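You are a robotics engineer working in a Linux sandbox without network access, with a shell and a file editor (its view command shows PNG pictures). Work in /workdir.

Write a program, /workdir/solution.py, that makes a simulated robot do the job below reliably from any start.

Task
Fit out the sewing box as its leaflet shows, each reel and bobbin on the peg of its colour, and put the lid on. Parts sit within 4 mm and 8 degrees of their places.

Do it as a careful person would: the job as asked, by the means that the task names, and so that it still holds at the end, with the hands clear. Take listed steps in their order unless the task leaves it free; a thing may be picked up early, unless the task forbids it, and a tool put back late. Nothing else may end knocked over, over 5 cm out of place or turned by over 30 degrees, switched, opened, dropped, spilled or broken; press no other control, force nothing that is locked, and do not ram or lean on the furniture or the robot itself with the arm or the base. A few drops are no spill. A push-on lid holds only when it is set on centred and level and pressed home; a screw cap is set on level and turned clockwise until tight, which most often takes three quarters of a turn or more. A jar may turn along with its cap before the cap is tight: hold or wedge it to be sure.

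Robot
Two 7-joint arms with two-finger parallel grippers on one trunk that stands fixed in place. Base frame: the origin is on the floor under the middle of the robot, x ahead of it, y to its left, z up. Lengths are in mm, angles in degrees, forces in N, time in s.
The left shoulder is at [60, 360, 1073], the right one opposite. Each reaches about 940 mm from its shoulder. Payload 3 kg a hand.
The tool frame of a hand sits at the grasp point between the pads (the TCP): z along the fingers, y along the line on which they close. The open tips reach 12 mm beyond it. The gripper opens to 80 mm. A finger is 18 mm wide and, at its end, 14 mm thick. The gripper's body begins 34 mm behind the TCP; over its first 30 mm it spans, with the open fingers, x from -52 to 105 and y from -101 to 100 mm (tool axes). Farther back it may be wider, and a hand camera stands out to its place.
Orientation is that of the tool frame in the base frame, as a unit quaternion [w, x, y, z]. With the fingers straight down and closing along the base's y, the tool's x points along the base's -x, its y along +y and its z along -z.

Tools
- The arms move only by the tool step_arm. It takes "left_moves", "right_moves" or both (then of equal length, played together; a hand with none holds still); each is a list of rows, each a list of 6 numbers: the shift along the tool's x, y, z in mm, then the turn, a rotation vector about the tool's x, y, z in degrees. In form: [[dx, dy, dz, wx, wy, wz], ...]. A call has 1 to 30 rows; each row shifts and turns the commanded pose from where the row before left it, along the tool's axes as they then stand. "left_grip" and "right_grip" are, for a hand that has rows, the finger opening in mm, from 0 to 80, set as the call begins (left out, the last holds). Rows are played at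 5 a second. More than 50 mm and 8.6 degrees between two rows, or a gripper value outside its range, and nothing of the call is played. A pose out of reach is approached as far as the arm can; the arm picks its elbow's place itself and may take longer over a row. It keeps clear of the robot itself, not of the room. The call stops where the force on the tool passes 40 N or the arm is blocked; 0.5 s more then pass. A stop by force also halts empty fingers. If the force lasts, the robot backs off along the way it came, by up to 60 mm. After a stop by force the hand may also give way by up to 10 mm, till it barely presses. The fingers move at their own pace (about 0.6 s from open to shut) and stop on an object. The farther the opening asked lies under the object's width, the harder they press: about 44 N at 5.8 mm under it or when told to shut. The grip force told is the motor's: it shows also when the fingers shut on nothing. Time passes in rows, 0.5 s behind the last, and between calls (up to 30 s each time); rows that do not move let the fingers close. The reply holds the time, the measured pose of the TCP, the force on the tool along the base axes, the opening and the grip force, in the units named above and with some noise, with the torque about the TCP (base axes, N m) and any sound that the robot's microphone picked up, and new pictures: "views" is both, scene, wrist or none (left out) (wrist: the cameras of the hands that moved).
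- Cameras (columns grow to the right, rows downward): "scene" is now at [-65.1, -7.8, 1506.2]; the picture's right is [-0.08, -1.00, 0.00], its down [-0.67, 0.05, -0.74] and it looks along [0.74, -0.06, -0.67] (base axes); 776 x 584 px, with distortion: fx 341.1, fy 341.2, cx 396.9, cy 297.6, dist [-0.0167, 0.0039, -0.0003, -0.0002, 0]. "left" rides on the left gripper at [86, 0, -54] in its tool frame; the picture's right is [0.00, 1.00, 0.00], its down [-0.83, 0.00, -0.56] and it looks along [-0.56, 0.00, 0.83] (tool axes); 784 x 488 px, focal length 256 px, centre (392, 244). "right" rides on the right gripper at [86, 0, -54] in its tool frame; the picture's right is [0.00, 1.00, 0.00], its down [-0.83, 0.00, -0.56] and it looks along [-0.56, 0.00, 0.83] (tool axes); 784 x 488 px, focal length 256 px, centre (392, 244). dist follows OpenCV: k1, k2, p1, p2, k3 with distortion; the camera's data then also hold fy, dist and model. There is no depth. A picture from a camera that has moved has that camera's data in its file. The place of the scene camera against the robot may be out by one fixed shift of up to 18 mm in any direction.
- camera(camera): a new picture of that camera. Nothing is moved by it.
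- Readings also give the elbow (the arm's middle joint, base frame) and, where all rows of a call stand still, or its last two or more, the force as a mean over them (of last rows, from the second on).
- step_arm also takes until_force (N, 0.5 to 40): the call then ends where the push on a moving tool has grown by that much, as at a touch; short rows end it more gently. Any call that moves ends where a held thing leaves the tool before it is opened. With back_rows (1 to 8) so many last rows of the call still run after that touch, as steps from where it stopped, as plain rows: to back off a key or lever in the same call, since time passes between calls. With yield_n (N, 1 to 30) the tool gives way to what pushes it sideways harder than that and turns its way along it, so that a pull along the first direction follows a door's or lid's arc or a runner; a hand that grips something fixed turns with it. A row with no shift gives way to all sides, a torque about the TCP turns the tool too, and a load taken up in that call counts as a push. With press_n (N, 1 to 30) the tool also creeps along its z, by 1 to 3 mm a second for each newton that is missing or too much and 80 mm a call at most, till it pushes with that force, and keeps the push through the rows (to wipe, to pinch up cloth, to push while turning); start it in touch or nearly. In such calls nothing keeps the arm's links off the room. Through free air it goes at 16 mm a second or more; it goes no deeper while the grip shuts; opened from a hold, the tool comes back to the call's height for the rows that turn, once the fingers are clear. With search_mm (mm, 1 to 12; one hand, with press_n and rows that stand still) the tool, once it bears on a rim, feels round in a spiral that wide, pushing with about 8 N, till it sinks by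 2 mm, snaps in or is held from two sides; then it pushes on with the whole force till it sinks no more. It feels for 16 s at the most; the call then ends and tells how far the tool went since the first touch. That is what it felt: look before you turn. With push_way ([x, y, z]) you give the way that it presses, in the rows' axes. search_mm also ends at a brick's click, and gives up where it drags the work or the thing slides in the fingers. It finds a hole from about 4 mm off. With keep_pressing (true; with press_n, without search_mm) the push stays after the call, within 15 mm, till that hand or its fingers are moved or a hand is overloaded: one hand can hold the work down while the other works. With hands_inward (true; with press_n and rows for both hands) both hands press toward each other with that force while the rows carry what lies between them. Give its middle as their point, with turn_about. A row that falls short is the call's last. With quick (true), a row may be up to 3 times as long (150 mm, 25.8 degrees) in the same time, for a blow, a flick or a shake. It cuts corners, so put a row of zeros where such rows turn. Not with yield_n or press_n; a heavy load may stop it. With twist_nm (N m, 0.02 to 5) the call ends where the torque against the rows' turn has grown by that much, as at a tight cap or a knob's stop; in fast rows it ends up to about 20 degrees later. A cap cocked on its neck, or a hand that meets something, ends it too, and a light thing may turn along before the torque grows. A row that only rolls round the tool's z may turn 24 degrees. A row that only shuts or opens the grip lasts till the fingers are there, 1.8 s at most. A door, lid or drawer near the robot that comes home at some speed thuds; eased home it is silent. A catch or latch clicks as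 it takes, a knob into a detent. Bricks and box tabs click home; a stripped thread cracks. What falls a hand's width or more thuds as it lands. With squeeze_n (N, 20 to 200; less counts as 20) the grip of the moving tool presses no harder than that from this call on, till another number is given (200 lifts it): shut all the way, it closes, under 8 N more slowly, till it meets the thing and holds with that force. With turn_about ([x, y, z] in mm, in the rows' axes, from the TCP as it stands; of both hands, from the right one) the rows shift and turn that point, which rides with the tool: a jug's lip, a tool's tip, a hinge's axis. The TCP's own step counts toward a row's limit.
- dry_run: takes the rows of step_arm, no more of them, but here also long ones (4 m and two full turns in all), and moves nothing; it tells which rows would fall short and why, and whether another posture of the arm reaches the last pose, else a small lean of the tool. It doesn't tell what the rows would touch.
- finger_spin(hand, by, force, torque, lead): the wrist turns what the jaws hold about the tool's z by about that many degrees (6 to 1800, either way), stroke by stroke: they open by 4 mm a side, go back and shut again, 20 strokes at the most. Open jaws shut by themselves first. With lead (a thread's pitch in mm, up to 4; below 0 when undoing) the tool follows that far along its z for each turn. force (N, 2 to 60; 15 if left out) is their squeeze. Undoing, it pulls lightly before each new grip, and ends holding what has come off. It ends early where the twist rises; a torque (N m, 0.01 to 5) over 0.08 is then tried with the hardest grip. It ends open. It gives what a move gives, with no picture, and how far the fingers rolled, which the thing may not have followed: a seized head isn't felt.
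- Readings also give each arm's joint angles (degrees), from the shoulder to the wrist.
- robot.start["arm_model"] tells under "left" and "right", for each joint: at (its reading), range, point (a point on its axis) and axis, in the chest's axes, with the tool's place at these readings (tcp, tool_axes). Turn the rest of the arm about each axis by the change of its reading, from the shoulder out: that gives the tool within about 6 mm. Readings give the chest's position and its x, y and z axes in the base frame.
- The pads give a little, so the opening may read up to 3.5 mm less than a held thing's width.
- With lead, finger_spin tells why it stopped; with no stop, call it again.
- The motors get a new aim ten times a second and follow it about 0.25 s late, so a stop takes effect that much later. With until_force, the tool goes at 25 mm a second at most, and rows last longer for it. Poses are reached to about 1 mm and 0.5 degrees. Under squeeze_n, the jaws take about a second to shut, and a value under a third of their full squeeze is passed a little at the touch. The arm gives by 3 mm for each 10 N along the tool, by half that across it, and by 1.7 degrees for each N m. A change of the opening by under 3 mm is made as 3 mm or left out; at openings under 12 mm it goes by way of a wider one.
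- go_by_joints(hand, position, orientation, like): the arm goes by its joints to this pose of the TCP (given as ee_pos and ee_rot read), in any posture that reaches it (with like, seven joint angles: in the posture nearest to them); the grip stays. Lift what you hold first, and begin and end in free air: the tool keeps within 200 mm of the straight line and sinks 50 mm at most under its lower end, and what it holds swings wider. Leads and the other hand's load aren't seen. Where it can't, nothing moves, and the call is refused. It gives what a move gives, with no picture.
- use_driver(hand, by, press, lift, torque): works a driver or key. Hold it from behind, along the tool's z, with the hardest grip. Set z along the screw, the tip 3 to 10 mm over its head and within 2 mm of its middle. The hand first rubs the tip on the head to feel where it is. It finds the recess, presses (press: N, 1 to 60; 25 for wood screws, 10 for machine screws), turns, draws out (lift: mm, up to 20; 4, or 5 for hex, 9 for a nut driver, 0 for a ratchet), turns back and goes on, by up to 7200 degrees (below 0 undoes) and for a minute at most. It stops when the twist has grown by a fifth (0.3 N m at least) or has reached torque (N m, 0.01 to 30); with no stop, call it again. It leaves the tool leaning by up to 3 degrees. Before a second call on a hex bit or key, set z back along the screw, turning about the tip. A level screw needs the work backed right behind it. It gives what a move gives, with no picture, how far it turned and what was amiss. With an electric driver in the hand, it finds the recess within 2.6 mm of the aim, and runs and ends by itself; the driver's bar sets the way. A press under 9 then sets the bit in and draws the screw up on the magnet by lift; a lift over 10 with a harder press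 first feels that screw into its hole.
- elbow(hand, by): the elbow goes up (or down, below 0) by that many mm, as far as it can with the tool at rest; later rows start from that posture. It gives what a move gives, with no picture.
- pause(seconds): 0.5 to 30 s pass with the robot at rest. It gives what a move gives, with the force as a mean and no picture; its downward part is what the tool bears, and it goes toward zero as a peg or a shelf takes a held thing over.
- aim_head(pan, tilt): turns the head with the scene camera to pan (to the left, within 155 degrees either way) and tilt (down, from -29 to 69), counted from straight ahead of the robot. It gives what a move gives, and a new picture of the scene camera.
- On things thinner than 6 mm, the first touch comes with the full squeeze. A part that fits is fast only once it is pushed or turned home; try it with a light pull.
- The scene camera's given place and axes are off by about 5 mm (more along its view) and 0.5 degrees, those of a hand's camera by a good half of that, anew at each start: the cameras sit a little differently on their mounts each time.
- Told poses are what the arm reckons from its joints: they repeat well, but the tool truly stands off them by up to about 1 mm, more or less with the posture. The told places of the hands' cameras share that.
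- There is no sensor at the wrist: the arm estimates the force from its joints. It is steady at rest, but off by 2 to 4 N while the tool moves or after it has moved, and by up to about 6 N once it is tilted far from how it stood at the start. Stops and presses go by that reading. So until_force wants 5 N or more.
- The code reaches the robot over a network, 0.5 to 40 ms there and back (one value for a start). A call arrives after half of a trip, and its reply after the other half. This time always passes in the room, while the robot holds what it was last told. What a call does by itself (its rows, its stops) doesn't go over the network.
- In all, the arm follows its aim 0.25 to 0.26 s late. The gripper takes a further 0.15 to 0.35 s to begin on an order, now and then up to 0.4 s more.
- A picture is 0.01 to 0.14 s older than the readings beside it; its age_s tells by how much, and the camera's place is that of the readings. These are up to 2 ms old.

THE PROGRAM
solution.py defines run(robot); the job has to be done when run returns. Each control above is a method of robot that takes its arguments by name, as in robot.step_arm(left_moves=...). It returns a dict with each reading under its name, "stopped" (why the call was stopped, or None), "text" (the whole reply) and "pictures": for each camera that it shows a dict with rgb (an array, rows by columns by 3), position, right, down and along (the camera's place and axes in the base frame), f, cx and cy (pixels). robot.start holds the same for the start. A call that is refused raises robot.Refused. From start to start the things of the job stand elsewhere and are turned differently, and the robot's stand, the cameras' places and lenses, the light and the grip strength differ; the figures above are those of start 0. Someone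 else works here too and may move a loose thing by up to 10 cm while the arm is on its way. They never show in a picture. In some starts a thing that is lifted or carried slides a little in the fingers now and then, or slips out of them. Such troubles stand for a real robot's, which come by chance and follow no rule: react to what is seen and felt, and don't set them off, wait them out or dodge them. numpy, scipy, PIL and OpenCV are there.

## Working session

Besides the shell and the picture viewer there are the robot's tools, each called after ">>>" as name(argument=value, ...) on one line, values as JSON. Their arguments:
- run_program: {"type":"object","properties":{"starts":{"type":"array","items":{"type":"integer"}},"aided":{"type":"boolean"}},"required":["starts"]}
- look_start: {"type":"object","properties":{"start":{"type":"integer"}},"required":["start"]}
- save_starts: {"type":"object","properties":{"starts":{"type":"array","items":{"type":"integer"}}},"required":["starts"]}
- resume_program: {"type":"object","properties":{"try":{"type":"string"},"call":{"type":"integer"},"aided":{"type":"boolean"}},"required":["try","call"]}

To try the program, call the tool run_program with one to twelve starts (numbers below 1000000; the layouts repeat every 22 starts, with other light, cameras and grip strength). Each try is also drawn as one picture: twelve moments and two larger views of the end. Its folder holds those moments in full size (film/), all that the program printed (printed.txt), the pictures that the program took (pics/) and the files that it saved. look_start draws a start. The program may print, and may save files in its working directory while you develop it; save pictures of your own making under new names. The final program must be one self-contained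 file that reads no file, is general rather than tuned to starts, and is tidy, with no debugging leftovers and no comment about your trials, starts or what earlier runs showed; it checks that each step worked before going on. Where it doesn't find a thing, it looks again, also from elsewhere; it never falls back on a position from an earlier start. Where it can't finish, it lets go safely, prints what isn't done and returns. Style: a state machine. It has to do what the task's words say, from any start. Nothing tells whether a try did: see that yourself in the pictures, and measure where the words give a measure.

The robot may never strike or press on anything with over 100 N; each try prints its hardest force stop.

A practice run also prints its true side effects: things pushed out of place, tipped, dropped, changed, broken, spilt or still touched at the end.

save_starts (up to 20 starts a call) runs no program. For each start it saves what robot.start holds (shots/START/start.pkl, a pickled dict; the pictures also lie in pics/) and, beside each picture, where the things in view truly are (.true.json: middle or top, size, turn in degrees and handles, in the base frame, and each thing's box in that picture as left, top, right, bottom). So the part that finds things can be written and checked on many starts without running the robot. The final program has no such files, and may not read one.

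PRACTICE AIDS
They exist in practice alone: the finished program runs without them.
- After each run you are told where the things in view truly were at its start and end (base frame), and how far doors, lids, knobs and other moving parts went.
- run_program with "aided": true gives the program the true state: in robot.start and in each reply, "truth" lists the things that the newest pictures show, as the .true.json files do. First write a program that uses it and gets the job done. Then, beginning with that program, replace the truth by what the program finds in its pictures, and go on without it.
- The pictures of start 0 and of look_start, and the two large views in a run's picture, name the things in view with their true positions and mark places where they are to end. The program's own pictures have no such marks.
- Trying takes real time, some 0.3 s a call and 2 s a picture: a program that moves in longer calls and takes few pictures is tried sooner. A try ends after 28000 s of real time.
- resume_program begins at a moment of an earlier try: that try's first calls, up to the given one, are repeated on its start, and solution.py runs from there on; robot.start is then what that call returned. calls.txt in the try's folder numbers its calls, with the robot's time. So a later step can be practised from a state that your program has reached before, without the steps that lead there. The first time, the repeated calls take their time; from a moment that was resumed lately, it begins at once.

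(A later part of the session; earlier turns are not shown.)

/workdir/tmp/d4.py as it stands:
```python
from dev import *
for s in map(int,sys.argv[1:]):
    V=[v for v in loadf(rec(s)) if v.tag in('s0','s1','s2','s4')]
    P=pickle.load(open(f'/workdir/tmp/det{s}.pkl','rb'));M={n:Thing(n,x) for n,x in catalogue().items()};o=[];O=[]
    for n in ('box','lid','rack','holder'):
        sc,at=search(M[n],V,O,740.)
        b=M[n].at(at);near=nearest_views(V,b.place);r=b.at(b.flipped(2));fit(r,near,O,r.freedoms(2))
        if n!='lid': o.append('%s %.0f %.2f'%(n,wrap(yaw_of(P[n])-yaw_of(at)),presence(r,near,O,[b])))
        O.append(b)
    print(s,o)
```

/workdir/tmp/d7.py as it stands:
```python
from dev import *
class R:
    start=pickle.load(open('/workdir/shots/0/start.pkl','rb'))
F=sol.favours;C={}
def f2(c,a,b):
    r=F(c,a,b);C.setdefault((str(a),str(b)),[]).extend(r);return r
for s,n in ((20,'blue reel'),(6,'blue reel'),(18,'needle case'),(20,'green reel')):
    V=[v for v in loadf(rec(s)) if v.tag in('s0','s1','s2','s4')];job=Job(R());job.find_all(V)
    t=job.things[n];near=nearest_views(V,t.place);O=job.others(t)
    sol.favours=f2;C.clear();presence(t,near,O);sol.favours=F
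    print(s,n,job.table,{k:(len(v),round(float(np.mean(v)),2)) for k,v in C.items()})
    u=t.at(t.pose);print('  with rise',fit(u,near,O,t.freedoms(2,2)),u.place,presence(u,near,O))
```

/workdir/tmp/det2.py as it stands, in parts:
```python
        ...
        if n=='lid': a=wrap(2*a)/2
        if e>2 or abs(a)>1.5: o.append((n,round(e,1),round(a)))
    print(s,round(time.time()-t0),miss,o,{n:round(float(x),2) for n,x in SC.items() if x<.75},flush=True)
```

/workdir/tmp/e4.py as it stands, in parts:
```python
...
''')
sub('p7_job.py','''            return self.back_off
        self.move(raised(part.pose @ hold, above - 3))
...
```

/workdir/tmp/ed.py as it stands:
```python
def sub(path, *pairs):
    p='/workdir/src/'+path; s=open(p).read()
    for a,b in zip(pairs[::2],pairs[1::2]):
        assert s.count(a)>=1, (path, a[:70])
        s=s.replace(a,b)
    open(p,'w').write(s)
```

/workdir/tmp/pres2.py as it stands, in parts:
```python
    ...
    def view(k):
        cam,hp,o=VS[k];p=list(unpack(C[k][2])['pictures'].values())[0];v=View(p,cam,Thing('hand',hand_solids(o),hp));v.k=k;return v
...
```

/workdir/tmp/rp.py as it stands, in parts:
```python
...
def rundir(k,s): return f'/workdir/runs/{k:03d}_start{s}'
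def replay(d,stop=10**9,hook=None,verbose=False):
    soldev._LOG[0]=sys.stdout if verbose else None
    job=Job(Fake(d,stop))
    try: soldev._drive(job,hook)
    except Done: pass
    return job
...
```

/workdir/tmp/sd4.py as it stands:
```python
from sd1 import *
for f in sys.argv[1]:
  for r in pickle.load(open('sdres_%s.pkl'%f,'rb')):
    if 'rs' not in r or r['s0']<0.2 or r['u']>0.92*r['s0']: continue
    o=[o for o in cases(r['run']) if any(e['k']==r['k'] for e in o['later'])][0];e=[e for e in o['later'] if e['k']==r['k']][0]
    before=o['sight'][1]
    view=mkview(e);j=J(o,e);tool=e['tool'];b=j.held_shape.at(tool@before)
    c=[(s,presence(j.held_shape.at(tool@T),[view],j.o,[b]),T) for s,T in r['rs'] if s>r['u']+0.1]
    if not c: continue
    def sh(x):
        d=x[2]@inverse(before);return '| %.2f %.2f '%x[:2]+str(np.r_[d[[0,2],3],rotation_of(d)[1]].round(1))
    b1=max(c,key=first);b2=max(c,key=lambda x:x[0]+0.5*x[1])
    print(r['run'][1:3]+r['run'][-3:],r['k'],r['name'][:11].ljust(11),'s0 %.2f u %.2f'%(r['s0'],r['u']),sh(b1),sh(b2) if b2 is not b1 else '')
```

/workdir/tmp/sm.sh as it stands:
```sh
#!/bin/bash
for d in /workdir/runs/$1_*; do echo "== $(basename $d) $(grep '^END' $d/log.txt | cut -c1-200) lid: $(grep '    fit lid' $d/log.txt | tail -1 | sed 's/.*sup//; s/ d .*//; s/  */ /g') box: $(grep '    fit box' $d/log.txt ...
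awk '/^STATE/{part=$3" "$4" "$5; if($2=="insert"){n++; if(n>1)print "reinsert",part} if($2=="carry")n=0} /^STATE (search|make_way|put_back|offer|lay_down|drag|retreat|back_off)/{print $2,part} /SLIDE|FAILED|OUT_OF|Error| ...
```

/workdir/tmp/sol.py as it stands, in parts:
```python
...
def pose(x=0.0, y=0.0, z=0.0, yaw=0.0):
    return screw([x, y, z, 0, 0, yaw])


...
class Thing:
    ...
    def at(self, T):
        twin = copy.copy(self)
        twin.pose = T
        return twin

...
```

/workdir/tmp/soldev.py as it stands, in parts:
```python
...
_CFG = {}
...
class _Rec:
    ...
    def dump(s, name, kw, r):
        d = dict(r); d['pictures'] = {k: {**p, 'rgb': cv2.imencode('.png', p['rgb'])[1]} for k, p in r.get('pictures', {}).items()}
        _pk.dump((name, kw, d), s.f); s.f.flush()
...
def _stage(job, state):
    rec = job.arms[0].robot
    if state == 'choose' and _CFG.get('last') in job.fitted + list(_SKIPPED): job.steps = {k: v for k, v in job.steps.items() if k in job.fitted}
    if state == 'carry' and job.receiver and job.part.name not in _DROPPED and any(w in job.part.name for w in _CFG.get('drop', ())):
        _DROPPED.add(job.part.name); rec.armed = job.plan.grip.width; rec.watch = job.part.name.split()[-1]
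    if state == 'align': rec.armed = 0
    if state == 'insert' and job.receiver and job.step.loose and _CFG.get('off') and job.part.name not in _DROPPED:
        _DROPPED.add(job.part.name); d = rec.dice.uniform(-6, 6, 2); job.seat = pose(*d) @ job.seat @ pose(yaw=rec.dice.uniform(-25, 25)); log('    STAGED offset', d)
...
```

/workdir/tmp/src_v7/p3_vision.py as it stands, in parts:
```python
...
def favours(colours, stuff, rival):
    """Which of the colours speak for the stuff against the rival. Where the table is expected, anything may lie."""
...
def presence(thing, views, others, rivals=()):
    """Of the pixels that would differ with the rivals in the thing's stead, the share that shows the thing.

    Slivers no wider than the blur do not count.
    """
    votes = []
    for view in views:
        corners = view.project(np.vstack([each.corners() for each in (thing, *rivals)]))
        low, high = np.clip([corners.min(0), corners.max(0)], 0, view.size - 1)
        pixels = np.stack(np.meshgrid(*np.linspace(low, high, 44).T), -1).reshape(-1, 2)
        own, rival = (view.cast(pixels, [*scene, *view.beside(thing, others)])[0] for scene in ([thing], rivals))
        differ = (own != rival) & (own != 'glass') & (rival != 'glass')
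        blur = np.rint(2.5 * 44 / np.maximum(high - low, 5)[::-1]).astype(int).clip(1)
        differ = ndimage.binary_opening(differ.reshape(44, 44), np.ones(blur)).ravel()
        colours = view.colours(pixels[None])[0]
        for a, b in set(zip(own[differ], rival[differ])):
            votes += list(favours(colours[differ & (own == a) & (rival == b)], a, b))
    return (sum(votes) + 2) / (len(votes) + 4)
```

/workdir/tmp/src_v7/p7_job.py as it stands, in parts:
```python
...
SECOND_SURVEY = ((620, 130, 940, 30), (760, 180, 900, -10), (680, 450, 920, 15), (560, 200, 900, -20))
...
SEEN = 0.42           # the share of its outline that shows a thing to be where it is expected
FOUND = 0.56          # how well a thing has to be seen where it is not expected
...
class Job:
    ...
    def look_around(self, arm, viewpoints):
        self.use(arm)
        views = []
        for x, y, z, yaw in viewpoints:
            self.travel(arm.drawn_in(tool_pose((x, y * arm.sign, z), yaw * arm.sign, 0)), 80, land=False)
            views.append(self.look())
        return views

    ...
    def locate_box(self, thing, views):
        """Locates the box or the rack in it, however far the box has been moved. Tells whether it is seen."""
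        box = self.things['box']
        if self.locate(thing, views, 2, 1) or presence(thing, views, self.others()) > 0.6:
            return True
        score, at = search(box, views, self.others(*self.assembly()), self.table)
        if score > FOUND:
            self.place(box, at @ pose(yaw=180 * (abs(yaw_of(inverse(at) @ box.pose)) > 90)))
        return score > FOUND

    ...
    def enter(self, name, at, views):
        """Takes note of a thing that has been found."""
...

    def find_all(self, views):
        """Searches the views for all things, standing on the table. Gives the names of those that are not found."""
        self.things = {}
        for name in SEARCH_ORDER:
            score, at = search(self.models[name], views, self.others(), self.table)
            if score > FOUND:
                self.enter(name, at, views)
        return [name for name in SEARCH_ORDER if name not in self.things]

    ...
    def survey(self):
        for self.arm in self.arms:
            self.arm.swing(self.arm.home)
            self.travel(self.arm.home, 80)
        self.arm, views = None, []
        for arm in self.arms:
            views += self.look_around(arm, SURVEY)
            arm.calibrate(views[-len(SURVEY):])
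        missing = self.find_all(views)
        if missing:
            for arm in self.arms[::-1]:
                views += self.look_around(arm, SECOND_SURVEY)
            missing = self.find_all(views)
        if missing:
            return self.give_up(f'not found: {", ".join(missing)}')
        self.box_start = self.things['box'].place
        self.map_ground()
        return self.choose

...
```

```bash
cd /workdir/tmp && export OMP_NUM_THREADS=1 OPENBLAS_NUM_THREADS=1; time python sd4.py abc > o1.txt; cp -r ../src src_try; python - <<'E'
from ed import sub
sub('p3_vision.py','''        differ = (own != rival) & (own != 'glass') & (rival != 'glass')
        blur = np.rint(2.5 * 44 / np.maximum(high - low, 5)[::-1]).astype(int).clip(1)
        differ = ndimage.binary_opening(differ.reshape(44, 44), np.ones(blur)).ravel()
        colours = view.colours(pixels[None])[0]
        for a, b in set(zip(own[differ], rival[differ])):
            votes += list(favours(colours[differ & (own == a) & (rival == b)], a, b))
''','''        blur = np.ones(np.rint(2.5 * 44 / np.maximum(high - low, 5)[::-1]).astype(int).clip(1))
        colours = view.colours(pixels[None])[0]
        for a, b in set(zip(own, rival)):
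            if a != b and 'glass' not in (a, b):
                patch = ndimage.binary_opening(((own == a) & (rival == b)).reshape(44, 44), blur)
                votes += list(favours(colours[patch.ravel()], a, b))
''')
E
./build.sh; python sd4.py abc > o2.txt; paste <(cut -c1-72 o1.txt) <(cut -c38-72 o2.txt) | head -70; python d7.py
```

```text
17t46 136 red reel    s0 0.67 u 0.18 | 0.70 0.83 [2.7 5.2 5.9] | 0.68 0.	| 0.70 0.84 [2.7 5.2 5.9] | 0.68 0.
17t46 138 red reel    s0 0.67 u 0.18 | 0.69 0.83 [ 3.5  4.8 -0.5] 	| 0.69 0.84 [ 3.5  4.8 -0.5] 
17t46 143 red reel    s0 0.67 u 0.24 | 0.68 0.91 [3.5 4.7 0.9] 	| 0.68 0.92 [3.5 4.7 0.9] 
17t46 145 red reel    s0 0.67 u 0.18 | 0.68 0.86 [3.6 4.7 1. ] 	| 0.68 0.87 [3.6 4.7 1. ] 
17t46 150 red reel    s0 0.67 u 0.22 | 0.73 0.90 [3.6 4.6 1.4] 	| 0.73 0.91 [3.6 4.6 1.4] 
17t46 152 red reel    s0 0.67 u 0.16 | 0.73 0.84 [3.6 4.6 1.5] 	| 0.73 0.85 [3.6 4.6 1.5] 
17t46 267 yellow bobb s0 0.57 u 0.10 | 0.88 0.96 [1.5 2.6 0.2] 	| 0.88 0.96 [1.5 2.6 0.2] 
17t46 269 yellow bobb s0 0.57 u 0.10 | 0.65 0.87 [1.6 2.7 0.1] 	| 0.65 0.87 [1.6 2.7 0.1] 
17t46 385 thimble     s0 0.77 u 0.19 | 0.69 0.93 [ 0.8  1.9 -6.3] 	| 0.69 0.92 [ 0.8  1.9 -6.3] 
17t46 387 thimble     s0 0.77 u 0.31 | 0.77 0.79 [ 0.7  2.5 -6.5] 	| 0.77 0.79 [ 0.7  2.5 -6.5] 
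17t46 410 pincushion  s0 0.69 u 0.39 | 0.56 0.75 [0.1 0.6 5.2] 	| 0.56 0.75 [0.1 0.6 5.2] 
17t46 452 button tin  s0 0.65 u 0.59 | 0.83 0.52 [ 1.2 -2.3  5.9] 	| 0.83 0.52 [ 1.2 -2.3  5.9] 
17t47 312 needle case s0 0.83 u 0.49 | 0.60 0.82 [-0.2 -0.1 -6.8] 	| 0.60 0.82 [-0.2 -0.1 -6.8] 
17t47 475 lid         s0 0.60 u 0.54 | 0.74 0.83 [-0.5  1.   0.1] 	| 0.74 0.83 [-0.5  1.   0.1] 
17t47 491 lid         s0 0.60 u 0.50 | 0.75 0.84 [-0.4  1.1  0. ] 	| 0.75 0.84 [-0.4  1.1  0. ] 
17t47 493 lid         s0 0.60 u 0.52 | 0.75 0.87 [-0.2  0.7 -0.4] 	| 0.75 0.87 [-0.2  0.7 -0.4] 
17t48 151 second shor s0 0.95 u 0.83 | 0.98 0.44 [0.7 4.8 5.8] | 0.96 0.	| 0.98 0.44 [0.7 4.8 5.8] | 0.96 0.
17t48 153 second shor s0 0.95 u 0.81 | 0.96 0.97 [0.5 2.7 0.3] 	| 0.96 0.97 [0.5 2.7 0.3] 
17t48 197 red reel    s0 0.71 u 0.56 | 0.68 0.69 [0.2 0.4 1.2] 	| 0.68 0.69 [0.2 0.4 1.2] 
17t48 199 red reel    s0 0.71 u 0.61 | 0.75 0.87 [-0.   0.2 -1.3] 	| 0.75 0.87 [-0.   0.2 -1.3] 
17t48 385 needle case s0 0.91 u 0.18 | 0.74 0.99 [1.2 6.5 0.3] 	| 0.74 1.00 [1.2 6.5 0.3] 
17t48 387 needle case s0 0.91 u 0.12 | 0.67 0.90 [1.2 6.6 0.3] 	| 0.67 0.90 [1.2 6.6 0.3] 
17t48 480 button tin  s0 0.97 u 0.71 | 0.92 0.46 [ 1.6 -2.   4.2] | 0.92	| 0.92 0.46 [ 1.6 -2.   4.2] | 0.92
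17t48 482 button tin  s0 0.97 u 0.76 | 0.90 0.61 [ 1.3 -0.8  0.1] 	| 0.90 0.61 [ 1.3 -0.8  0.1] 
17t49 157 yellow reel s0 0.65 u 0.51 | 0.61 0.68 [0.2 0.2 1.2] 	| 0.61 0.62 [0.2 0.2 1.2] 
17t49 338 button tin  s0 0.57 u 0.50 | 0.94 0.75 [ 1.3 -1.1  2. ] 	| 0.94 0.75 [ 1.3 -1.1  2. ] 
17t49 363 needle case s0 0.33 u 0.29 | 0.49 0.58 [-0.   0.9  6.8] 	| 0.49 0.57 [-0.   0.9  6.8] 
17t50 66 long divide s0 0.87 u 0.72 | 0.99 0.84 [0.  0.1 5.8] 	 0.99 0.84 [0.  0.1 5.8] 
17t50 68 long divide s0 0.87 u 0.65 | 0.84 0.26 [0.6 2.3 6.2] | 0.84 0.4	 0.84 0.26 [0.6 2.3 6.2] | 0.84 0.4
17t50 110 second shor s0 0.90 u 0.61 | 0.97 0.02 [0.1 0.4 6.7] 	| 0.97 0.02 [0.1 0.4 6.7] 
17t50 112 second shor s0 0.90 u 0.68 | 0.97 0.04 [0.2 0.6 6.7] 	| 0.97 0.04 [0.2 0.6 6.7] 
17t50 120 second shor s0 0.90 u 0.70 | 0.97 0.05 [0.2 0.6 6.7] 	| 0.97 0.05 [0.2 0.6 6.7] 
17t50 276 red bobbin  s0 0.85 u 0.14 | 0.88 0.95 [0.3 1.8 0.2] 	| 0.88 0.95 [0.3 1.8 0.2] 
17t50 278 red bobbin  s0 0.85 u 0.13 | 0.84 0.96 [0.3 1.8 0.1] 	| 0.84 0.96 [0.3 1.8 0.1] 
17t50 300 yellow bobb s0 0.42 u 0.20 | 0.73 0.96 [ 0.9  1.5 -0.1] 	| 0.73 0.96 [ 0.9  1.5 -0.1] 
17t50 302 yellow bobb s0 0.42 u 0.14 | 0.65 0.73 [1.4 2.5 6.2] 	| 0.65 0.73 [1.4 2.5 6.2] 
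17t50 410 thimble     s0 0.84 u 0.30 | 0.68 0.86 [0.3 0.8 0.1] 	| 0.68 0.86 [0.3 0.8 0.1] 
17t50 412 thimble     s0 0.84 u 0.42 | 0.79 0.81 [ 0.5  0.8 -0.2] 	| 0.79 0.80 [ 0.5  0.8 -0.2] 
17t50 436 pincushion  s0 0.52 u 0.40 | 0.51 0.59 [-0.7  0.7 -1.4] 	| 0.51 0.59 [-0.7  0.7 -1.4] 
17t52 369 pincushion  s0 0.60 u 0.51 | 0.65 0.59 [-0.4 -0.9  4.9] 	| 0.65 0.59 [-0.4 -0.9  4.9] 
17t52 413 button tin  s0 0.68 u 0.58 | 0.70 0.59 [ 0.8 -1.9  5.9] 	| 0.70 0.59 [ 0.8 -1.9  5.9] 
18t55 72 long divide s0 0.98 u 0.86 | 0.96 0.67 [0.5 2.2 1.7] 	 0.96 0.67 [0.5 2.2 1.7] 
18t55 77 long divide s0 0.98 u 0.62 | 0.96 0.89 [-0.   0.9 -1.1] 	 0.96 0.89 [-0.   0.9 -1.1] 
18t55 79 long divide s0 0.98 u 0.57 | 0.93 0.88 [ 0.7  1.6 -0.3] 	 0.93 0.88 [ 0.7  1.6 -0.3] 
18t58 48 long divide s0 0.71 u 0.32 | 0.71 0.66 [-0.   8.4  5.7] 	 0.71 0.67 [-0.   8.4  5.7] 
18t58 50 long divide s0 0.71 u 0.41 | 0.75 0.38 [0.9 8.8 5.9] | 0.62 0.8	 0.75 0.38 [0.9 8.8 5.9] | 0.62 0.8
21t59 124 rack        s0 0.77 u 0.16 | 0.74 0.93 [-0.9  0.1  6. ] 	| 0.74 0.93 [-0.9  0.1  6. ] 
21t59 126 rack        s0 0.77 u 0.12 | 0.74 0.91 [-0.9  0.1  6.1] | 0.74	| 0.74 0.91 [-0.9  0.1  6.1] | 0.74
21t61 88 second shor s0 0.90 u 0.65 | 0.96 0.02 [-0.   2.1  6.5] 	 0.96 0.02 [-0.   2.1  6.5] 
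21t61 90 second shor s0 0.90 u 0.66 | 0.97 0.01 [ 0.5  2.7 12.2] 	 0.97 0.01 [ 0.5  2.7 12.2] 
21t61 170 red reel    s0 0.77 u 0.57 | 0.72 0.62 [0.6 0.5 2.1] | 0.72 0.	| 0.72 0.62 [0.6 0.5 2.1] | 0.72 0.
21t61 172 red reel    s0 0.77 u 0.61 | 0.74 0.65 [0.8 0.4 2.2] 	| 0.74 0.65 [0.8 0.4 2.2] 
21t62 572 pincushion  s0 0.68 u 0.48 | 0.59 0.87 [ 0.1 -0.   4.3] 	| 0.59 0.87 [ 0.1 -0.   4.3] 
22t64 66 first short s0 0.69 u 0.57 | 0.74 0.11 [0.1 0.3 6.2] 	 0.74 0.11 [0.1 0.3 6.2] 
22t64 68 first short s0 0.69 u 0.63 | 0.73 0.09 [ 0.8  4.  13.2] 	 0.73 0.09 [ 0.8  4.  13.2] 
24rt6 109 long divide s0 0.99 u 0.69 | 0.97 0.14 [0.2 0.8 1.4] 	| 0.97 0.14 [0.2 0.8 1.4] 
24rt6 180 first short s0 0.82 u 0.67 | 0.94 0.18 [-0.9  3.4 20.2] | 0.92	| 0.94 0.18 [-0.9  3.4 20.2] | 0.92
24rt6 182 first short s0 0.82 u 0.67 | 0.89 0.29 [ 0.2 -0.9  6.8] 	| 0.89 0.29 [ 0.2 -0.9  6.8] 
24rt6 208 first short s0 0.82 u 0.53 | 0.69 0.02 [-0.1  0.4 13. ] | 0.67	| 0.69 0.02 [-0.1  0.4 13. ] | 0.67
20 blue reel 741.6942108922383 {('beech', 'table'): (377, 0.53), ('blue', 'table'): (3894, 0.84), ('hole', 'table'): (271, 0.92)}
  with rise 0.652542372881356 [ 730.09 -301.48  757.58] 0.8720337103570637
6 blue reel 741.7863116131902 {('beech', 'table'): (778, 0.4), ('blue', 'table'): (3563, 0.87), ('hole', 'table'): (251, 0.92)}
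  with rise 0.6993865030674846 [ 608.9  -136.14  758.29] 0.8265505984766051
18 needle case 740.1911429444074 {('brass', 'table'): (140, 0.73), ('purple', 'table'): (4592, 0.78)}
  with rise 0.56 [ 716.69 -353.84  769.09] 0.7826638477801269
20 green reel 741.6942108922383 {('beech', 'table'): (399, 0.78), ('green', 'table'): (3782, 0.72), ('hole', 'table'): (264, 0.95)}
  with rise 0.85 [ 729.68 -356.62  757.77] 0.7773763829306841
real	0m9.604s
user	0m9.035s
sys	0m0.441s
```

```bash
cd /workdir/tmp && rm -rf src_try && export OMP_NUM_THREADS=1 OPENBLAS_NUM_THREADS=1; python - <<'E'
from ed import sub
sub('p7_job.py','def find_all(self, views):','def find_all(self, views, least=FOUND):',
'''            if score > FOUND:
                self.enter(name, at, views)
        return [name''','''            if score > least:
                self.enter(name, at, views)
        return [name''',
'''                views += self.look_around(arm, SECOND_SURVEY)
            missing = self.find_all(views)''','''                views += self.look_around(arm, SECOND_SURVEY)
            missing = self.find_all(views) and self.find_all(views, SEEN)''')
E
./build.sh; sed -i 's/if e>2 or abs(a)>1.5/if e>4 or abs(a)>1.5/' det2.py;  (python det2.py $(seq 0 10) > d_a.txt 2>&1 &  python det2.py $(seq 11 21) > d_b.txt 2>&1; wait); cat d_a.txt d_b.txt;  (python d4.py $(seq 0 10) > d_a.txt 2>&1 &  python d4.py $(seq 11 21) > d_b.txt 2>&1; wait); cat d_a.txt d_b.txt; ./build.sh dev "drop=('short divider',),last='second short divider',seed=3"
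```

```text
0 14 [] [] {}
1 13 [] [] {}
2 14 [] [] {}
3 14 [] [] {}
4 14 [] [] {}
5 13 [] [] {'blue reel': 0.72}
6 13 [] [] {'blue reel': 0.69}
7 14 [] [] {}
8 14 [] [] {}
9 14 [] [] {}
10 14 [] [] {}
11 14 [] [] {}
12 13 [] [] {}
13 14 [] [] {}
14 15 [] [] {}
15 14 [] [] {}
16 13 [] [] {}
17 14 [] [] {}
18 14 [] [] {'needle case': 0.65}
19 15 [] [] {}
20 14 [] [] {'needle case': 0.71, 'green reel': 0.74, 'blue reel': 0.67}
21 13 [] [] {}
0 ['box 0 0.21', 'rack 0 0.08', 'holder -0 0.04']
1 ['box 0 0.21', 'rack -0 0.08', 'holder 0 0.02']
2 ['box 0 0.20', 'rack 0 0.07', 'holder 0 0.03']
3 ['box 0 0.18', 'rack 0 0.09', 'holder -0 0.08']
4 ['box 0 0.22', 'rack 0 0.05', 'holder 0 0.03']
5 ['box 0 0.25', 'rack -0 0.09', 'holder 0 0.04']
6 ['box 0 0.24', 'rack 0 0.08', 'holder 0 0.02']
7 ['box 0 0.22', 'rack -0 0.06', 'holder 0 0.04']
8 ['box 0 0.35', 'rack -0 0.10', 'holder 0 0.06']
9 ['box 0 0.20', 'rack 0 0.05', 'holder -0 0.04']
10 ['box 0 0.19', 'rack -0 0.06', 'holder -0 0.06']
11 ['box 0 0.20', 'rack 0 0.09', 'holder -0 0.06']
12 ['box 0 0.21', 'rack 0 0.08', 'holder -0 0.16']
13 ['box 0 0.31', 'rack -0 0.08', 'holder 0 0.14']
14 ['box 0 0.20', 'rack 0 0.08', 'holder 0 0.07']
15 ['box 0 0.28', 'rack -0 0.07', 'holder -0 0.05']
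16 ['box 0 0.22', 'rack 0 0.06', 'holder -0 0.07']
17 ['box 0 0.21', 'rack 0 0.07', 'holder -0 0.03']
18 ['box 0 0.23', 'rack -0 0.08', 'holder -0 0.05']
19 ['box 0 0.23', 'rack -0 0.06', 'holder 0 0.16']
20 ['box 0 0.22', 'rack 0 0.13', 'holder 0 0.03']
21 ['box 0 0.18', 'rack 0 0.07', 'holder 0 0.03']
```

>>> run_program(starts=[12,19,3,8], aided=true)

```text
start 12: the program ran to its end; ended at 759 s after 309 calls; force stops 0; side effects: none; picture: runs/025_start12/film.png
truly, at the start (base frame, mm): long divider middle [658.0, 279.0, 755.0], turned -118.0 degrees; short divider middle [597.0, 311.0, 755.0], turned -118.0 degrees; short divider middle [628.0, 295.0, 755.0], turned -118.0 degrees; peg rack middle [673.0, 50.0, 773.0], turned -85.0 degrees; cotton reel middle [684.0, -285.0, 758.0], turned 60.0 degrees; plastic bobbin middle [619.0, -232.0, 746.0], turned 68.0 degrees; cotton reel middle [630.0, -116.0, 758.0], turned 82.0 degrees; plastic bobbin middle [677.0, -366.0, 746.0], turned 95.0 degrees; cotton reel middle [736.0, -326.0, 758.0], turned 62.0 degrees; plastic bobbin middle [665.0, -188.0, 746.0], turned 91.0 degrees; cotton reel middle [710.0, -204.0, 758.0], turned 60.0 degrees; plastic bobbin middle [620.0, -180.0, 746.0], turned 120.0 degrees; brass thimble middle [818.0, -328.0, 751.0], turned 101.0 degrees; needle case middle [767.0, -378.0, 768.0], turned 65.0 degrees; felt pincushion middle [881.0, -339.0, 758.0], turned -114.0 degrees; round tape measure middle [794.0, -201.0, 750.0], turned -117.0 degrees
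truly, at the end (base frame, mm): long divider middle [794.0, -10.0, 759.0], turned -90.0 degrees; short divider middle [762.0, -49.0, 765.0], turned 180.0 degrees; short divider middle [598.0, 171.0, 753.0], turned 86.0 degrees; peg rack middle [647.0, 53.0, 773.0], turned -73.0 degrees; cotton reel middle [684.0, -285.0, 758.0], turned 60.0 degrees; plastic bobbin middle [619.0, -232.0, 746.0], turned 68.0 degrees; cotton reel middle [630.0, -116.0, 758.0], turned 82.0 degrees; plastic bobbin middle [677.0, -366.0, 746.0], turned 95.0 degrees; cotton reel middle [736.0, -326.0, 758.0], turned 62.0 degrees; plastic bobbin middle [665.0, -188.0, 746.0], turned 91.0 degrees; cotton reel middle [710.0, -204.0, 758.0], turned 60.0 degrees; plastic bobbin middle [620.0, -180.0, 746.0], turned 120.0 degrees; brass thimble middle [818.0, -328.0, 751.0], turned 101.0 degrees; needle case middle [767.0, -378.0, 768.0], turned 65.0 degrees; felt pincushion middle [881.0, -339.0, 758.0], turned -114.0 degrees; round tape measure middle [794.0, -201.0, 750.0], turned -117.0 degrees

start 19: the program ran to its end; ended at 706 s after 311 calls; force stops 0; side effects: none; picture: runs/025_start19/film.png
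truly, at the start (base frame, mm): long divider middle [657.0, 281.0, 755.0], turned -56.0 degrees; short divider middle [601.0, 243.0, 755.0], turned -56.0 degrees; short divider middle [629.0, 262.0, 755.0], turned -56.0 degrees; peg rack middle [632.0, 4.0, 773.0], turned -76.0 degrees; cotton reel middle [717.0, -289.0, 758.0], turned 87.0 degrees; plastic bobbin middle [584.0, -250.0, 746.0], turned 69.0 degrees; cotton reel middle [632.0, -146.0, 758.0], turned 97.0 degrees; plastic bobbin middle [582.0, -311.0, 746.0], turned 63.0 degrees; cotton reel middle [801.0, -386.0, 758.0], turned 129.0 degrees; plastic bobbin middle [586.0, -202.0, 746.0], turned 101.0 degrees; cotton reel middle [680.0, -203.0, 758.0], turned 62.0 degrees; plastic bobbin middle [633.0, -352.0, 746.0], turned 125.0 degrees; brass thimble middle [791.0, -304.0, 751.0], turned 105.0 degrees; needle case middle [731.0, -232.0, 768.0], turned 75.0 degrees; felt pincushion middle [878.0, -309.0, 758.0], turned -126.0 degrees; round tape measure middle [793.0, -216.0, 750.0], turned -54.0 degrees
truly, at the end (base frame, mm): long divider middle [777.0, -10.0, 759.0], turned -90.0 degrees; short divider middle [744.0, -49.0, 759.0], turned 0.0 degrees; short divider middle [745.0, 28.0, 759.0], turned 0.0 degrees; peg rack middle [632.0, 4.0, 773.0], turned -76.0 degrees; cotton reel middle [717.0, -289.0, 758.0], turned 87.0 degrees; plastic bobbin middle [584.0, -250.0, 746.0], turned 69.0 degrees; cotton reel middle [632.0, -146.0, 758.0], turned 97.0 degrees; plastic bobbin middle [582.0, -311.0, 746.0], turned 63.0 degrees; cotton reel middle [801.0, -386.0, 758.0], turned 129.0 degrees; plastic bobbin middle [586.0, -202.0, 746.0], turned 101.0 degrees; cotton reel middle [680.0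, -203.0, 758.0], turned 62.0 degrees; plastic bobbin middle [633.0, -352.0, 746.0], turned 125.0 degrees; brass thimble middle [791.0, -304.0, 751.0], turned 105.0 degrees; needle case middle [731.0, -232.0, 768.0], turned 75.0 degrees; felt pincushion middle [878.0, -309.0, 758.0], turned -126.0 degrees; round tape measure middle [793.0, -216.0, 750.0], turned -54.0 degrees

start 3: the program ran to its end; ended at 451 s after 229 calls; force stops 0; side effects: none; picture: runs/025_start3/film.png
truly, at the start (base frame, mm): long divider middle [672.0, 271.0, 755.0], turned -95.0 degrees; short divider middle [605.0, 277.0, 755.0], turned -95.0 degrees; short divider middle [639.0, 274.0, 755.0], turned -95.0 degrees; peg rack middle [661.0, 13.0, 773.0], turned -86.0 degrees; cotton reel middle [718.0, -293.0, 758.0], turned 62.0 degrees; plastic bobbin middle [596.0, -109.0, 746.0], turned 53.0 degrees; cotton reel middle [833.0, -253.0, 758.0], turned 91.0 degrees; plastic bobbin middle [616.0, -240.0, 746.0], turned 68.0 degrees; cotton reel middle [731.0, -368.0, 758.0], turned 95.0 degrees; plastic bobbin middle [639.0, -133.0, 746.0], turned 97.0 degrees; cotton reel middle [684.0, -219.0, 758.0], turned 114.0 degrees; plastic bobbin middle [647.0, -294.0, 746.0], turned 119.0 degrees; brass thimble middle [766.0, -270.0, 751.0], turned 79.0 degrees; needle case middle [792.0, -323.0, 768.0], turned 88.0 degrees; felt pincushion middle [915.0, -300.0, 758.0], turned -74.0 degrees; round tape measure middle [784.0, -188.0, 750.0], turned -107.0 degrees
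truly, at the end (base frame, mm): long divider middle [781.0, -9.0, 759.0], turned -90.0 degrees; short divider middle [748.0, -48.0, 759.0], turned 0.0 degrees; short divider middle [749.0, 29.0, 759.0], turned 0.0 degrees; peg rack middle [643.0, 11.0, 773.0], turned -90.0 degrees; cotton reel middle [718.0, -293.0, 758.0], turned 62.0 degrees; plastic bobbin middle [596.0, -109.0, 746.0], turned 53.0 degrees; cotton reel middle [833.0, -253.0, 758.0], turned 91.0 degrees; plastic bobbin middle [616.0, -240.0, 746.0], turned 68.0 degrees; cotton reel middle [731.0, -368.0, 758.0], turned 95.0 degrees; plastic bobbin middle [639.0, -133.0, 746.0], turned 97.0 degrees; cotton reel middle [684.0, -219.0, 758.0], turned 114.0 degrees; plastic bobbin middle [647.0, -294.0, 746.0], turned 119.0 degrees; brass thimble middle [766.0, -270.0, 751.0], turned 79.0 degrees; needle case middle [792.0, -323.0, 768.0], turned 88.0 degrees; felt pincushion middle [915.0, -300.0, 758.0], turned -74.0 degrees; round tape measure middle [784.0, -188.0, 750.0], turned -107.0 degrees

start 8: the program ran to its end; ended at 706 s after 302 calls; force stops 0; side effects: none; picture: runs/025_start8/film.png
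truly, at the start (base frame, mm): long divider middle [658.0, 286.0, 755.0], turned -77.0 degrees; short divider middle [592.0, 270.0, 755.0], turned -77.0 degrees; short divider middle [625.0, 278.0, 755.0], turned -77.0 degrees; peg rack middle [640.0, 13.0, 773.0], turned -80.0 degrees; cotton reel middle [716.0, -291.0, 758.0], turned 85.0 degrees; plastic bobbin middle [587.0, -254.0, 746.0], turned 71.0 degrees; cotton reel middle [706.0, -168.0, 758.0], turned 109.0 degrees; plastic bobbin middle [645.0, -249.0, 746.0], turned 112.0 degrees; cotton reel middle [829.0, -405.0, 758.0], turned 61.0 degrees; plastic bobbin middle [590.0, -178.0, 746.0], turned 115.0 degrees; cotton reel middle [712.0, -245.0, 758.0], turned 125.0 degrees; plastic bobbin middle [640.0, -330.0, 746.0], turned 120.0 degrees; brass thimble middle [763.0, -296.0, 751.0], turned 86.0 degrees; needle case middle [847.0, -279.0, 768.0], turned 108.0 degrees; felt pincushion middle [845.0, -335.0, 758.0], turned -86.0 degrees; round tape measure middle [784.0, -224.0, 750.0], turned -86.0 degrees
truly, at the end (base frame, mm): long divider middle [776.0, -8.0, 759.0], turned -90.0 degrees; short divider middle [744.0, -47.0, 759.0], turned 0.0 degrees; short divider middle [744.0, 30.0, 759.0], turned 0.0 degrees; peg rack middle [640.0, 13.0, 773.0], turned -80.0 degrees; cotton reel middle [716.0, -291.0, 758.0], turned 85.0 degrees; plastic bobbin middle [587.0, -254.0, 746.0], turned 71.0 degrees; cotton reel middle [706.0, -168.0, 758.0], turned 109.0 degrees; plastic bobbin middle [645.0, -249.0, 746.0], turned 112.0 degrees; cotton reel middle [829.0, -405.0, 758.0], turned 61.0 degrees; plastic bobbin middle [590.0, -178.0, 746.0], turned 115.0 degrees; cotton reel middle [712.0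, -245.0, 758.0], turned 125.0 degrees; plastic bobbin middle [640.0, -330.0, 746.0], turned 120.0 degrees; brass thimble middle [763.0, -296.0, 751.0], turned 86.0 degrees; needle case middle [847.0, -279.0, 768.0], turned 108.0 degrees; felt pincushion middle [845.0, -335.0, 758.0], turned -86.0 degrees; round tape measure middle [784.0, -224.0, 750.0], turned -86.0 degrees
```

```bash
cd /workdir/tmp && ./sm.sh 025 40; grep -n "STATE\|plan \|hunt\|TRUTH\|STOP\|FAILED" ../runs/025_start12/log.txt | tail -70 | cut -c1-190
```

```text
== 025_start12 END 2 {'first short divider': 7, ('first short divider', 'first short divider'): 5, 'second short divider': 3} lid:  box:  0.88 at [780.78 -9.71 739.82]
first short divider #70 l 29 t155 [665.8, 218.3, 818.2]  STAGED;back_off first short divider;search_again first short divider;make_way first short divider;drag first short divider;search_again first short divider;make_way first short divider;drag first short divider;search_again first short divider;make_way first short divider;drag first short divider;search_again first short divider;make_way first short divider;first short divider SLIDE [0.73 0.2 -0.12 0.04 0.03 0.9] 0.70 > 0.72;first short divider SLIDE [-0.21 1.26 0.21 0.04 -0.04 9.25] 0.72 > 0.71;reinsert first short divider;reinsert first short divider;search_again first short divider;make_way first short divider;drag first short divider;search_again first short divider;make_way first short divider;first short divider FAILED first short divider no grip takes the first short divider to its place;second short divider #262 l 30 t676 [655.6, 181.8, 818.5]  STAGED;back_off second short divider;search_again second short divider;back_off second short divider;search_again second short divider;
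== 025_start19 END 3 {'first short divider': 5, ('first short divider', 'first short divider'): 4, 'second short divider': 2} lid:  box:  0.86 at [763.82 -10.83 740.54]
long divider SLIDE [0.19 0.17 -1.37 1.09 -0.05 0.26] 0.94 > 0.94;first short divider #64 l 16 t132 [697.8, 121.2, 817.2]  STAGED;back_off first short divider;search_again first short divider;make_way first short divider;first short divider SLIDE [1.72 1.24 -0.05 0.13 -0.02 1.05] 0.71 > 0.82;search_again first short divider;make_way first short divider;search_again first short divider;make_way first short divider;search_again first short divider;make_way first short divider;offer first short divider;second short divider #251 l 19 t578 [627.3, 190.1, 793.4]  STAGED;back_off second short divider;search_again second short divider;make_way second short divider;offer second short divider;
== 025_start3 END 3 {'first short divider': 5, ('first short divider', 'first short divider'): 2, 'second short divider': 2} lid:  box:  0.88 at [768.5 -9.4 740.38]
first short divider #64 l 24 t135 [682.0, 178.1, 813.5]  STAGED;back_off first short divider;search_again first short divider;make_way first short divider;make_way first short divider;search_again first short divider;make_way first short divider;second short divider #174 l 30 t330 [620.6, 243.6, 789.4]  STAGED;back_off second short divider;search_again second short divider;make_way second short divider;offer second short divider;
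== 025_start8 END 3 {'first short divider': 3, ('first short divider', 'first short divider'): 2, 'second short divider': 4, ('second short divider', 'second short divider'): 3} lid:  box:  0.83 at [762.79 -8.1 739.92]
first short divider #64 l 20 t135 [706.3, 108.0, 821.8]  STAGED;back_off first short divider;search_again first short divider;make_way first short divider;search_again first short divider;make_way first short divider;offer first short divider;second short divider #170 l 21 t396 [683.6, 79.0, 818.8]  STAGED;back_off second short divider;search_again second short divider;make_way second short divider;drag second short divider;search_again second short divider;make_way second short divider;search_again second short divider;make_way second short divider;offer second short divider;
341:  #192 l 3 {'until_force': 10} t484 [592.3, 155.3, 780.1] F [1.5, -0.3, 1.7] o 20.7 STOP stopped in row 2 (left hand): the force on the tool changed  
342:    TRUTH short divider [592.0, 152.0, 770.0] 90.0 tilt 91
344:    TRUTH short divider [592.0, 152.0, 775.0] 90.0 tilt 91
345:STATE align first short divider
347:    TRUTH short divider [593.0, 152.0, 793.0] 89.0 tilt 91
349:  #196 l 5 {'until_force': 10} t489 [592.5, 155.0, 780.0] F [-0.4, 0.1, -0.1] o 20.7 STOP stopped in row 4 (left hand): the force on the tool changed  
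350:    TRUTH short divider [593.0, 152.0, 770.0] 89.0 tilt 91
352:STATE insert first short divider
353:  #198 l 2 {'until_force': 10} t491 [593.0, 155.0, 779.7] F [0.4, 1.0, -0.1] o 20.7 STOP stopped in row 1 (left hand): the force on the tool changed  
354:STATE release first short divider
356:    TRUTH short divider [592.0, 153.0, 754.0] 79.0 tilt 98
359:STATE check first short divider
360:STATE search_again first short divider
369:    hunt first short divider 3 [590.5 153.5 754.6] -175 lean 95 0.83 2s
380:    hunt first short divider 5 [590.9 153.5 754.1] -174 lean 101 0.86 4s
381:STATE choose first short divider
382:STATE make_way first short divider
383:STATE approach first short divider
384:    plan right cost 0.0 fall 0.0 pick [90. -5.] 668 place [90. -5.] 683 hold [-29.2    7.22   5.3 ] open 10 lean 101>101>101 roll -0.00 -0.00 to [609.57 165.79 756.18]
396:STATE descend first short divider
398:STATE drag first short divider
399:  #228 r 27 {'until_force': 5} t575 [591.8, 154.5, 770.8] F [-0.2, -1.5, 1.9] o 9.7 STOP stopped in row 17 (right hand): the force on the tool change 
400:    TRUTH short divider [592.0, 154.0, 756.0] 80.0 tilt 93
402:    TRUTH short divider [599.0, 167.0, 755.0] 80.0 tilt 93
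404:    TRUTH short divider [599.0, 168.0, 754.0] 79.0 tilt 97
406:STATE check first short divider
407:STATE search_again first short divider
419:    hunt first short divider 3 [598.3 167.4 752.2] -179 lean 93 0.79 8s
430:    hunt first short divider 5 [598.1 168.4 753.9] -174 lean 101 0.85 5s
431:STATE choose first short divider
432:STATE make_way first short divider
433:FAILED first short divider no grip takes the first short divider to its place
434:STATE choose first short divider
435:STATE approach second short divider
436:    plan left cost 2.1 fall 0.0 pick [ 60.14 -15.  ] 484 place [179.89 -15.  ] 690 hold [ 0.  0. 25.] open 15 lean 0>0>0 roll 0.00 0.00 to box
445:STATE descend second short divider
447:STATE grasp second short divider
452:STATE carry second short divider
455:  #262 l 30  t676 [655.6, 181.8, 818.5] F [0.5, 0.9, -2.1] o 0.0 STOP STAGED: the held thing left the tool 
456:    TRUTH short divider [597.0, 172.0, 753.0] 86.0 tilt 95
457:STATE back_off second short divider
459:STATE search_again second short divider
470:    hunt second short divider 3 [652.6 183.8 751.6] -124 lean 0 0.90 2s
471:STATE choose second short divider
472:STATE approach second short divider
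473:    plan left cost 1.8 fall 0.0 pick [-34.44 -20.  ] 600 place [179.92 -20.  ] 688 hold [  0. -10.  22.] open 15 lean 0>0>0 roll 0.00 0.00 to box
481:STATE descend second short divider
482:  #275 l 6 {'until_force': 8} t700 [645.0, 188.7, 776.9] F [-1.0, -2.0, 1.3] o 15.4 STOP stopped in row 3 (left hand): the force on the tool changed  
483:    TRUTH short divider [598.0, 170.0, 753.0] 86.0 tilt 95
484:STATE back_off second short divider
486:    TRUTH short divider [598.0, 171.0, 753.0] 86.0 tilt 95
487:STATE search_again second short divider
499:    hunt second short divider 3 [652.7 184.1 751.1] 56 lean 0 0.87 2s
500:STATE choose second short divider
501:STATE approach second short divider
502:    plan left cost 3.9 fall 0.0 pick [-34.44  20.  ] 472 place [-0.07 20.  ] 664 hold [ 0. 20. 22.] open 15 lean 0>0>0 roll 0.00 0.00 to box
510:STATE descend second short divider
512:STATE grasp second short divider
517:STATE carry second short divider
521:STATE align second short divider
528:STATE insert second short divider
531:    TRUTH short divider [761.0, -49.0, 770.0] 180.0 tilt 1
532:  #300 l 5 {'until_force': 8} t747 [741.3, -48.2, 775.2] F [-0.1, 0.6, 0.0] o 4.4 STOP stopped in row 5 (left hand): the force on the tool changed  
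533:    TRUTH short divider [762.0, -49.0, 767.0] 180.0 tilt 5
534:STATE release second short divider
536:    TRUTH short divider [762.0, -49.0, 765.0] 180.0 tilt 9
539:STATE check second short divider
543:STATE accept second short divider
544:STATE choose second short divider
545:STATE finish second short divider
```

```bash
cd /workdir/tmp && sed -n 502,545p ../runs/025_start12/log.txt | cut -c1-200; cat pic.py; python pic.py 025 12 293 295 304
```

```text
    plan left cost 3.9 fall 0.0 pick [-34.44  20.  ] 472 place [-0.07 20.  ] 664 hold [ 0. 20. 22.] open 15 lean 0>0>0 roll 0.00 0.00 to box
  #283 l 15 {'left_grip': 15.0} t717 [635.9, 195.7, 842.3] F [0.8, -0.7, 0.3] o 15.0  
  #284 l 1 {'views': 'wrist'} t718 [636.1, 195.7, 842.4] F [0.9, -0.3, 0.2] o 15.0  
    fit second short divider [284] sup 0.71 at [652.48 184.07 740.11] d [-0.21 -0.01  0.  ] [ 0.   -0.   -0.05]
  #285 l 4 {'until_force': 10} t721 [635.1, 195.5, 777.9] F [0.0, 0.8, 0.4] o 15.0  
  #286 l 1 {'views': 'wrist'} t722 [635.1, 195.4, 777.9] F [0.1, 0.8, 0.3] o 15.0  
    fit second short divider [284, 286] sup 0.89 at [652.5  183.88 739.83] d [ 0.02 -0.19 -0.28] [ 0.    0.   -0.05]
  #287 l 2  t723 [636.3, 195.7, 774.3] F [0.3, 1.6, 1.0] o 15.0  
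STATE descend second short divider
  #288 l 6 {'until_force': 8} t725 [635.9, 195.2, 761.7] F [0.6, 0.9, 2.8] o 15.0  
STATE grasp second short divider
  #289 l 6 {'squeeze_n': 200, 'left_grip': 0.0} t727 [635.9, 195.2, 761.3] F [0.5, 1.0, 2.9] o 4.4  
  #290 l 1 {'views': 'wrist'} t727 [635.9, 195.2, 761.3] F [0.4, 0.9, 2.9] o 4.4  
    fit second short divider [290] sup 0.96 at [652.48 183.87 739.83] d [ 0.03  0.06 -0.  ] [0.   0.   0.01]
    fit second short divider [290] sup 0.99 at [652.42 183.92 739.9 ] d [-0.06  0.06  0.07] [0.14 0.12 0.01]
STATE carry second short divider
  #291 l 5  t729 [635.8, 194.9, 776.6] F [2.2, 0.9, 0.6] o 4.4  
  #292 l 4  t730 [635.4, 195.1, 816.2] F [-0.4, -0.3, -1.2] o 4.4  
  #293 l 15  t734 [740.0, -48.6, 836.1] F [-0.3, 1.5, -1.0] o 4.4  
STATE align second short divider
  #294 l 2 {'until_force': 10} t735 [741.1, -48.3, 836.4] F [-0.8, 1.4, -1.1] o 4.4  
  #295 l 1 {'views': 'wrist'} t736 [741.1, -48.3, 836.4] F [-0.8, 1.4, -1.2] o 4.4  
    fit box [295] sup 0.83 at [781.27  -9.78 740.22] d [-0.24 -0.06 -0.12] [ 0.    0.   -0.01]
  #296 l 5 {'until_force': 10} t738 [740.8, -47.8, 804.9] F [-0.5, 0.2, 0.5] o 4.4  
  #297 l 1 {'views': 'wrist'} t738 [740.7, -47.8, 804.8] F [-0.5, 0.2, 0.4] o 4.4  
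    fit box [295, 297] sup 0.81 at [781.19  -9.72 740.17] d [-0.08  0.06 -0.12] [ 0.    0.   -0.01]
STATE insert second short divider
  #298 l 2 {'until_force': 10} t740 [743.5, -48.5, 799.7] F [-0.9, 0.9, 0.3] o 4.4  
  #299 l 23 {'until_force': 8} t745 [741.2, -48.0, 779.6] F [-1.1, 1.6, 2.9] o 4.4  
    TRUTH short divider [761.0, -49.0, 770.0] 180.0 tilt 1
  #300 l 5 {'until_force': 8} t747 [741.3, -48.2, 775.2] F [-0.1, 0.6, 0.0] o 4.4 STOP stopped in row 5 (left hand): the force on the tool changed  
    TRUTH short divider [762.0, -49.0, 767.0] 180.0 tilt 5
STATE release second short divider
  #301 l 6 {'left_grip': 15.0} t749 [741.3, -48.2, 775.2] F [0.0, 0.0, 0.0] o 15.4  
    TRUTH short divider [762.0, -49.0, 765.0] 180.0 tilt 9
  #302 l 8  t751 [741.8, -48.3, 805.3] F [-0.1, -0.5, -2.0] o 15.4  
  #303 l 3 {'left_grip': 80.0} t752 [741.8, -48.1, 850.4] F [0.0, 0.1, -0.1] o 80.0  
STATE check second short divider
  #304 l 1 {'views': 'wrist'} t753 [741.9, -48.1, 850.4] F [0.0, 0.1, -0.1] o 80.0  
    fit box [304] sup 0.88 at [780.78  -9.71 739.82] d [-0.42  0.02 -0.4 ] [ 0.    0.   -0.12]
    fit second short divider [304] sup 0.70 at [760.92 -48.1  748.02] d [-0.01 -0.27  0.2 ] [ 0.04  0.05 -0.13]
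STATE accept second short divider
STATE choose second short divider
STATE finish second short divider
import sys,pickle,cv2,numpy as np
run,st=sys.argv[1:3];ks=[int(k) for k in sys.argv[3:]];f=open(f'/workdir/runs/{run}_start{st}/calls.pkl','rb');ims=[]
for k in range(max(ks)+1):
    n,kw,r=pickle.load(f)
    if k in ks:
        for p in r['pictures'].values(): ims.append(cv2.imdecode(p['rgb'],1)[...,::-1])
        print(k,[(t['name'],t['centre'],t['yaw'],t['tilt']) for t in r.get('truth',[]) if t['centre'][2]>900])
cv2.imwrite('/workdir/tmp/a.png',np.vstack(ims))
293 []
295 []
304 []
```

View /workdir/tmp/a.png

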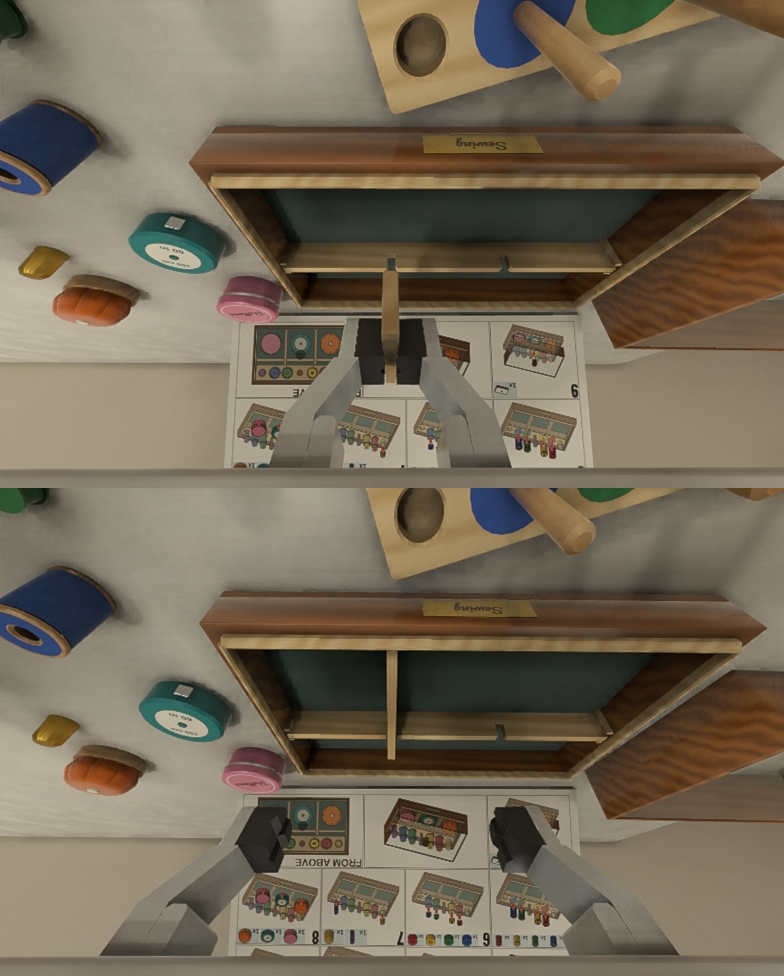

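```bash
cd /workdir/tmp && cat rp.py
```

```text
import sys,pickle,glob,time
sys.path.insert(0,'/workdir/tmp')
import soldev
from soldev import *
from dev import draw,sheet
def calls(d,rgb=True):
    f=open(d+'/calls.pkl','rb');C=[]
    while True:
        try: c=pickle.load(f)
        except EOFError: break
        C.append(c)
    return C
def unpack(r):
    r=dict(r);r['pictures']={k:{**p,'rgb':cv2.imdecode(p['rgb'],1)} for k,p in r['pictures'].items()};return r
class Done(Exception): pass
class Fake:
    replay=True
    class Refused(Exception): pass
    def __init__(s,d,stop=10**9):
        s.C=calls(d);s.start=unpack(s.C[0][2]);s.n=0;s.stop=stop
    def __getattr__(s,name):
        def call(**kw):
            if s.n+1>=len(s.C) or s.n>=s.stop: raise Done
            s.n+=1;n,k,r=s.C[s.n]
            if n!=name or set(k)!=set(kw): print('DIVERGED at',s.n);raise Done
            soldev._logcall(s.n,name,kw,r)
            return unpack(r)
        return call
def rundir(k,s): return f'/workdir/runs/{k:03d}_start{s}'
def replay(d,stop=10**9,hook=None,verbose=False):
    soldev._LOG[0]=sys.stdout if verbose else None
    job=Job(Fake(d,stop))
    try: soldev._drive(job,hook)
    except Done: pass
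    return job
V=soldev._VIEWS
```

```bash
cd /workdir/tmp && export OMP_NUM_THREADS=1 OPENBLAS_NUM_THREADS=1; cat > n1.py <<'E'
from rp import *
import copy
soldev._CFG.update(drop=(),last='second short divider')
S={}
def hook(job,state):
    soldev._stage(job,state)
    if state in('choose','check','accept'): S[(job.arms[0].robot.n,state)]={n:t.at(t.pose.copy()) for n,t in job.things.items()}
job=replay(rundir(25,12),hook=hook)
pickle.dump((S,V),open('n1.pkl','wb'))
print(list(S),sorted(V)[-14:])
E
time python n1.py
```

```text
[(22, 'choose'), (32, 'choose'), (56, 'check'), (57, 'accept'), (57, 'choose'), (87, 'choose'), (98, 'check'), (114, 'choose'), (125, 'check'), (141, 'choose'), (152, 'check'), (168, 'choose'), (201, 'check'), (217, 'choose'), (231, 'check'), (250, 'choose'), (269, 'choose'), (282, 'choose'), (303, 'check'), (304, 'accept'), (304, 'choose')] [265, 267, 269, 271, 273, 278, 280, 282, 284, 286, 290, 295, 297, 304]
real	2m38.169s
user	2m36.868s
sys	0m2.866s
```

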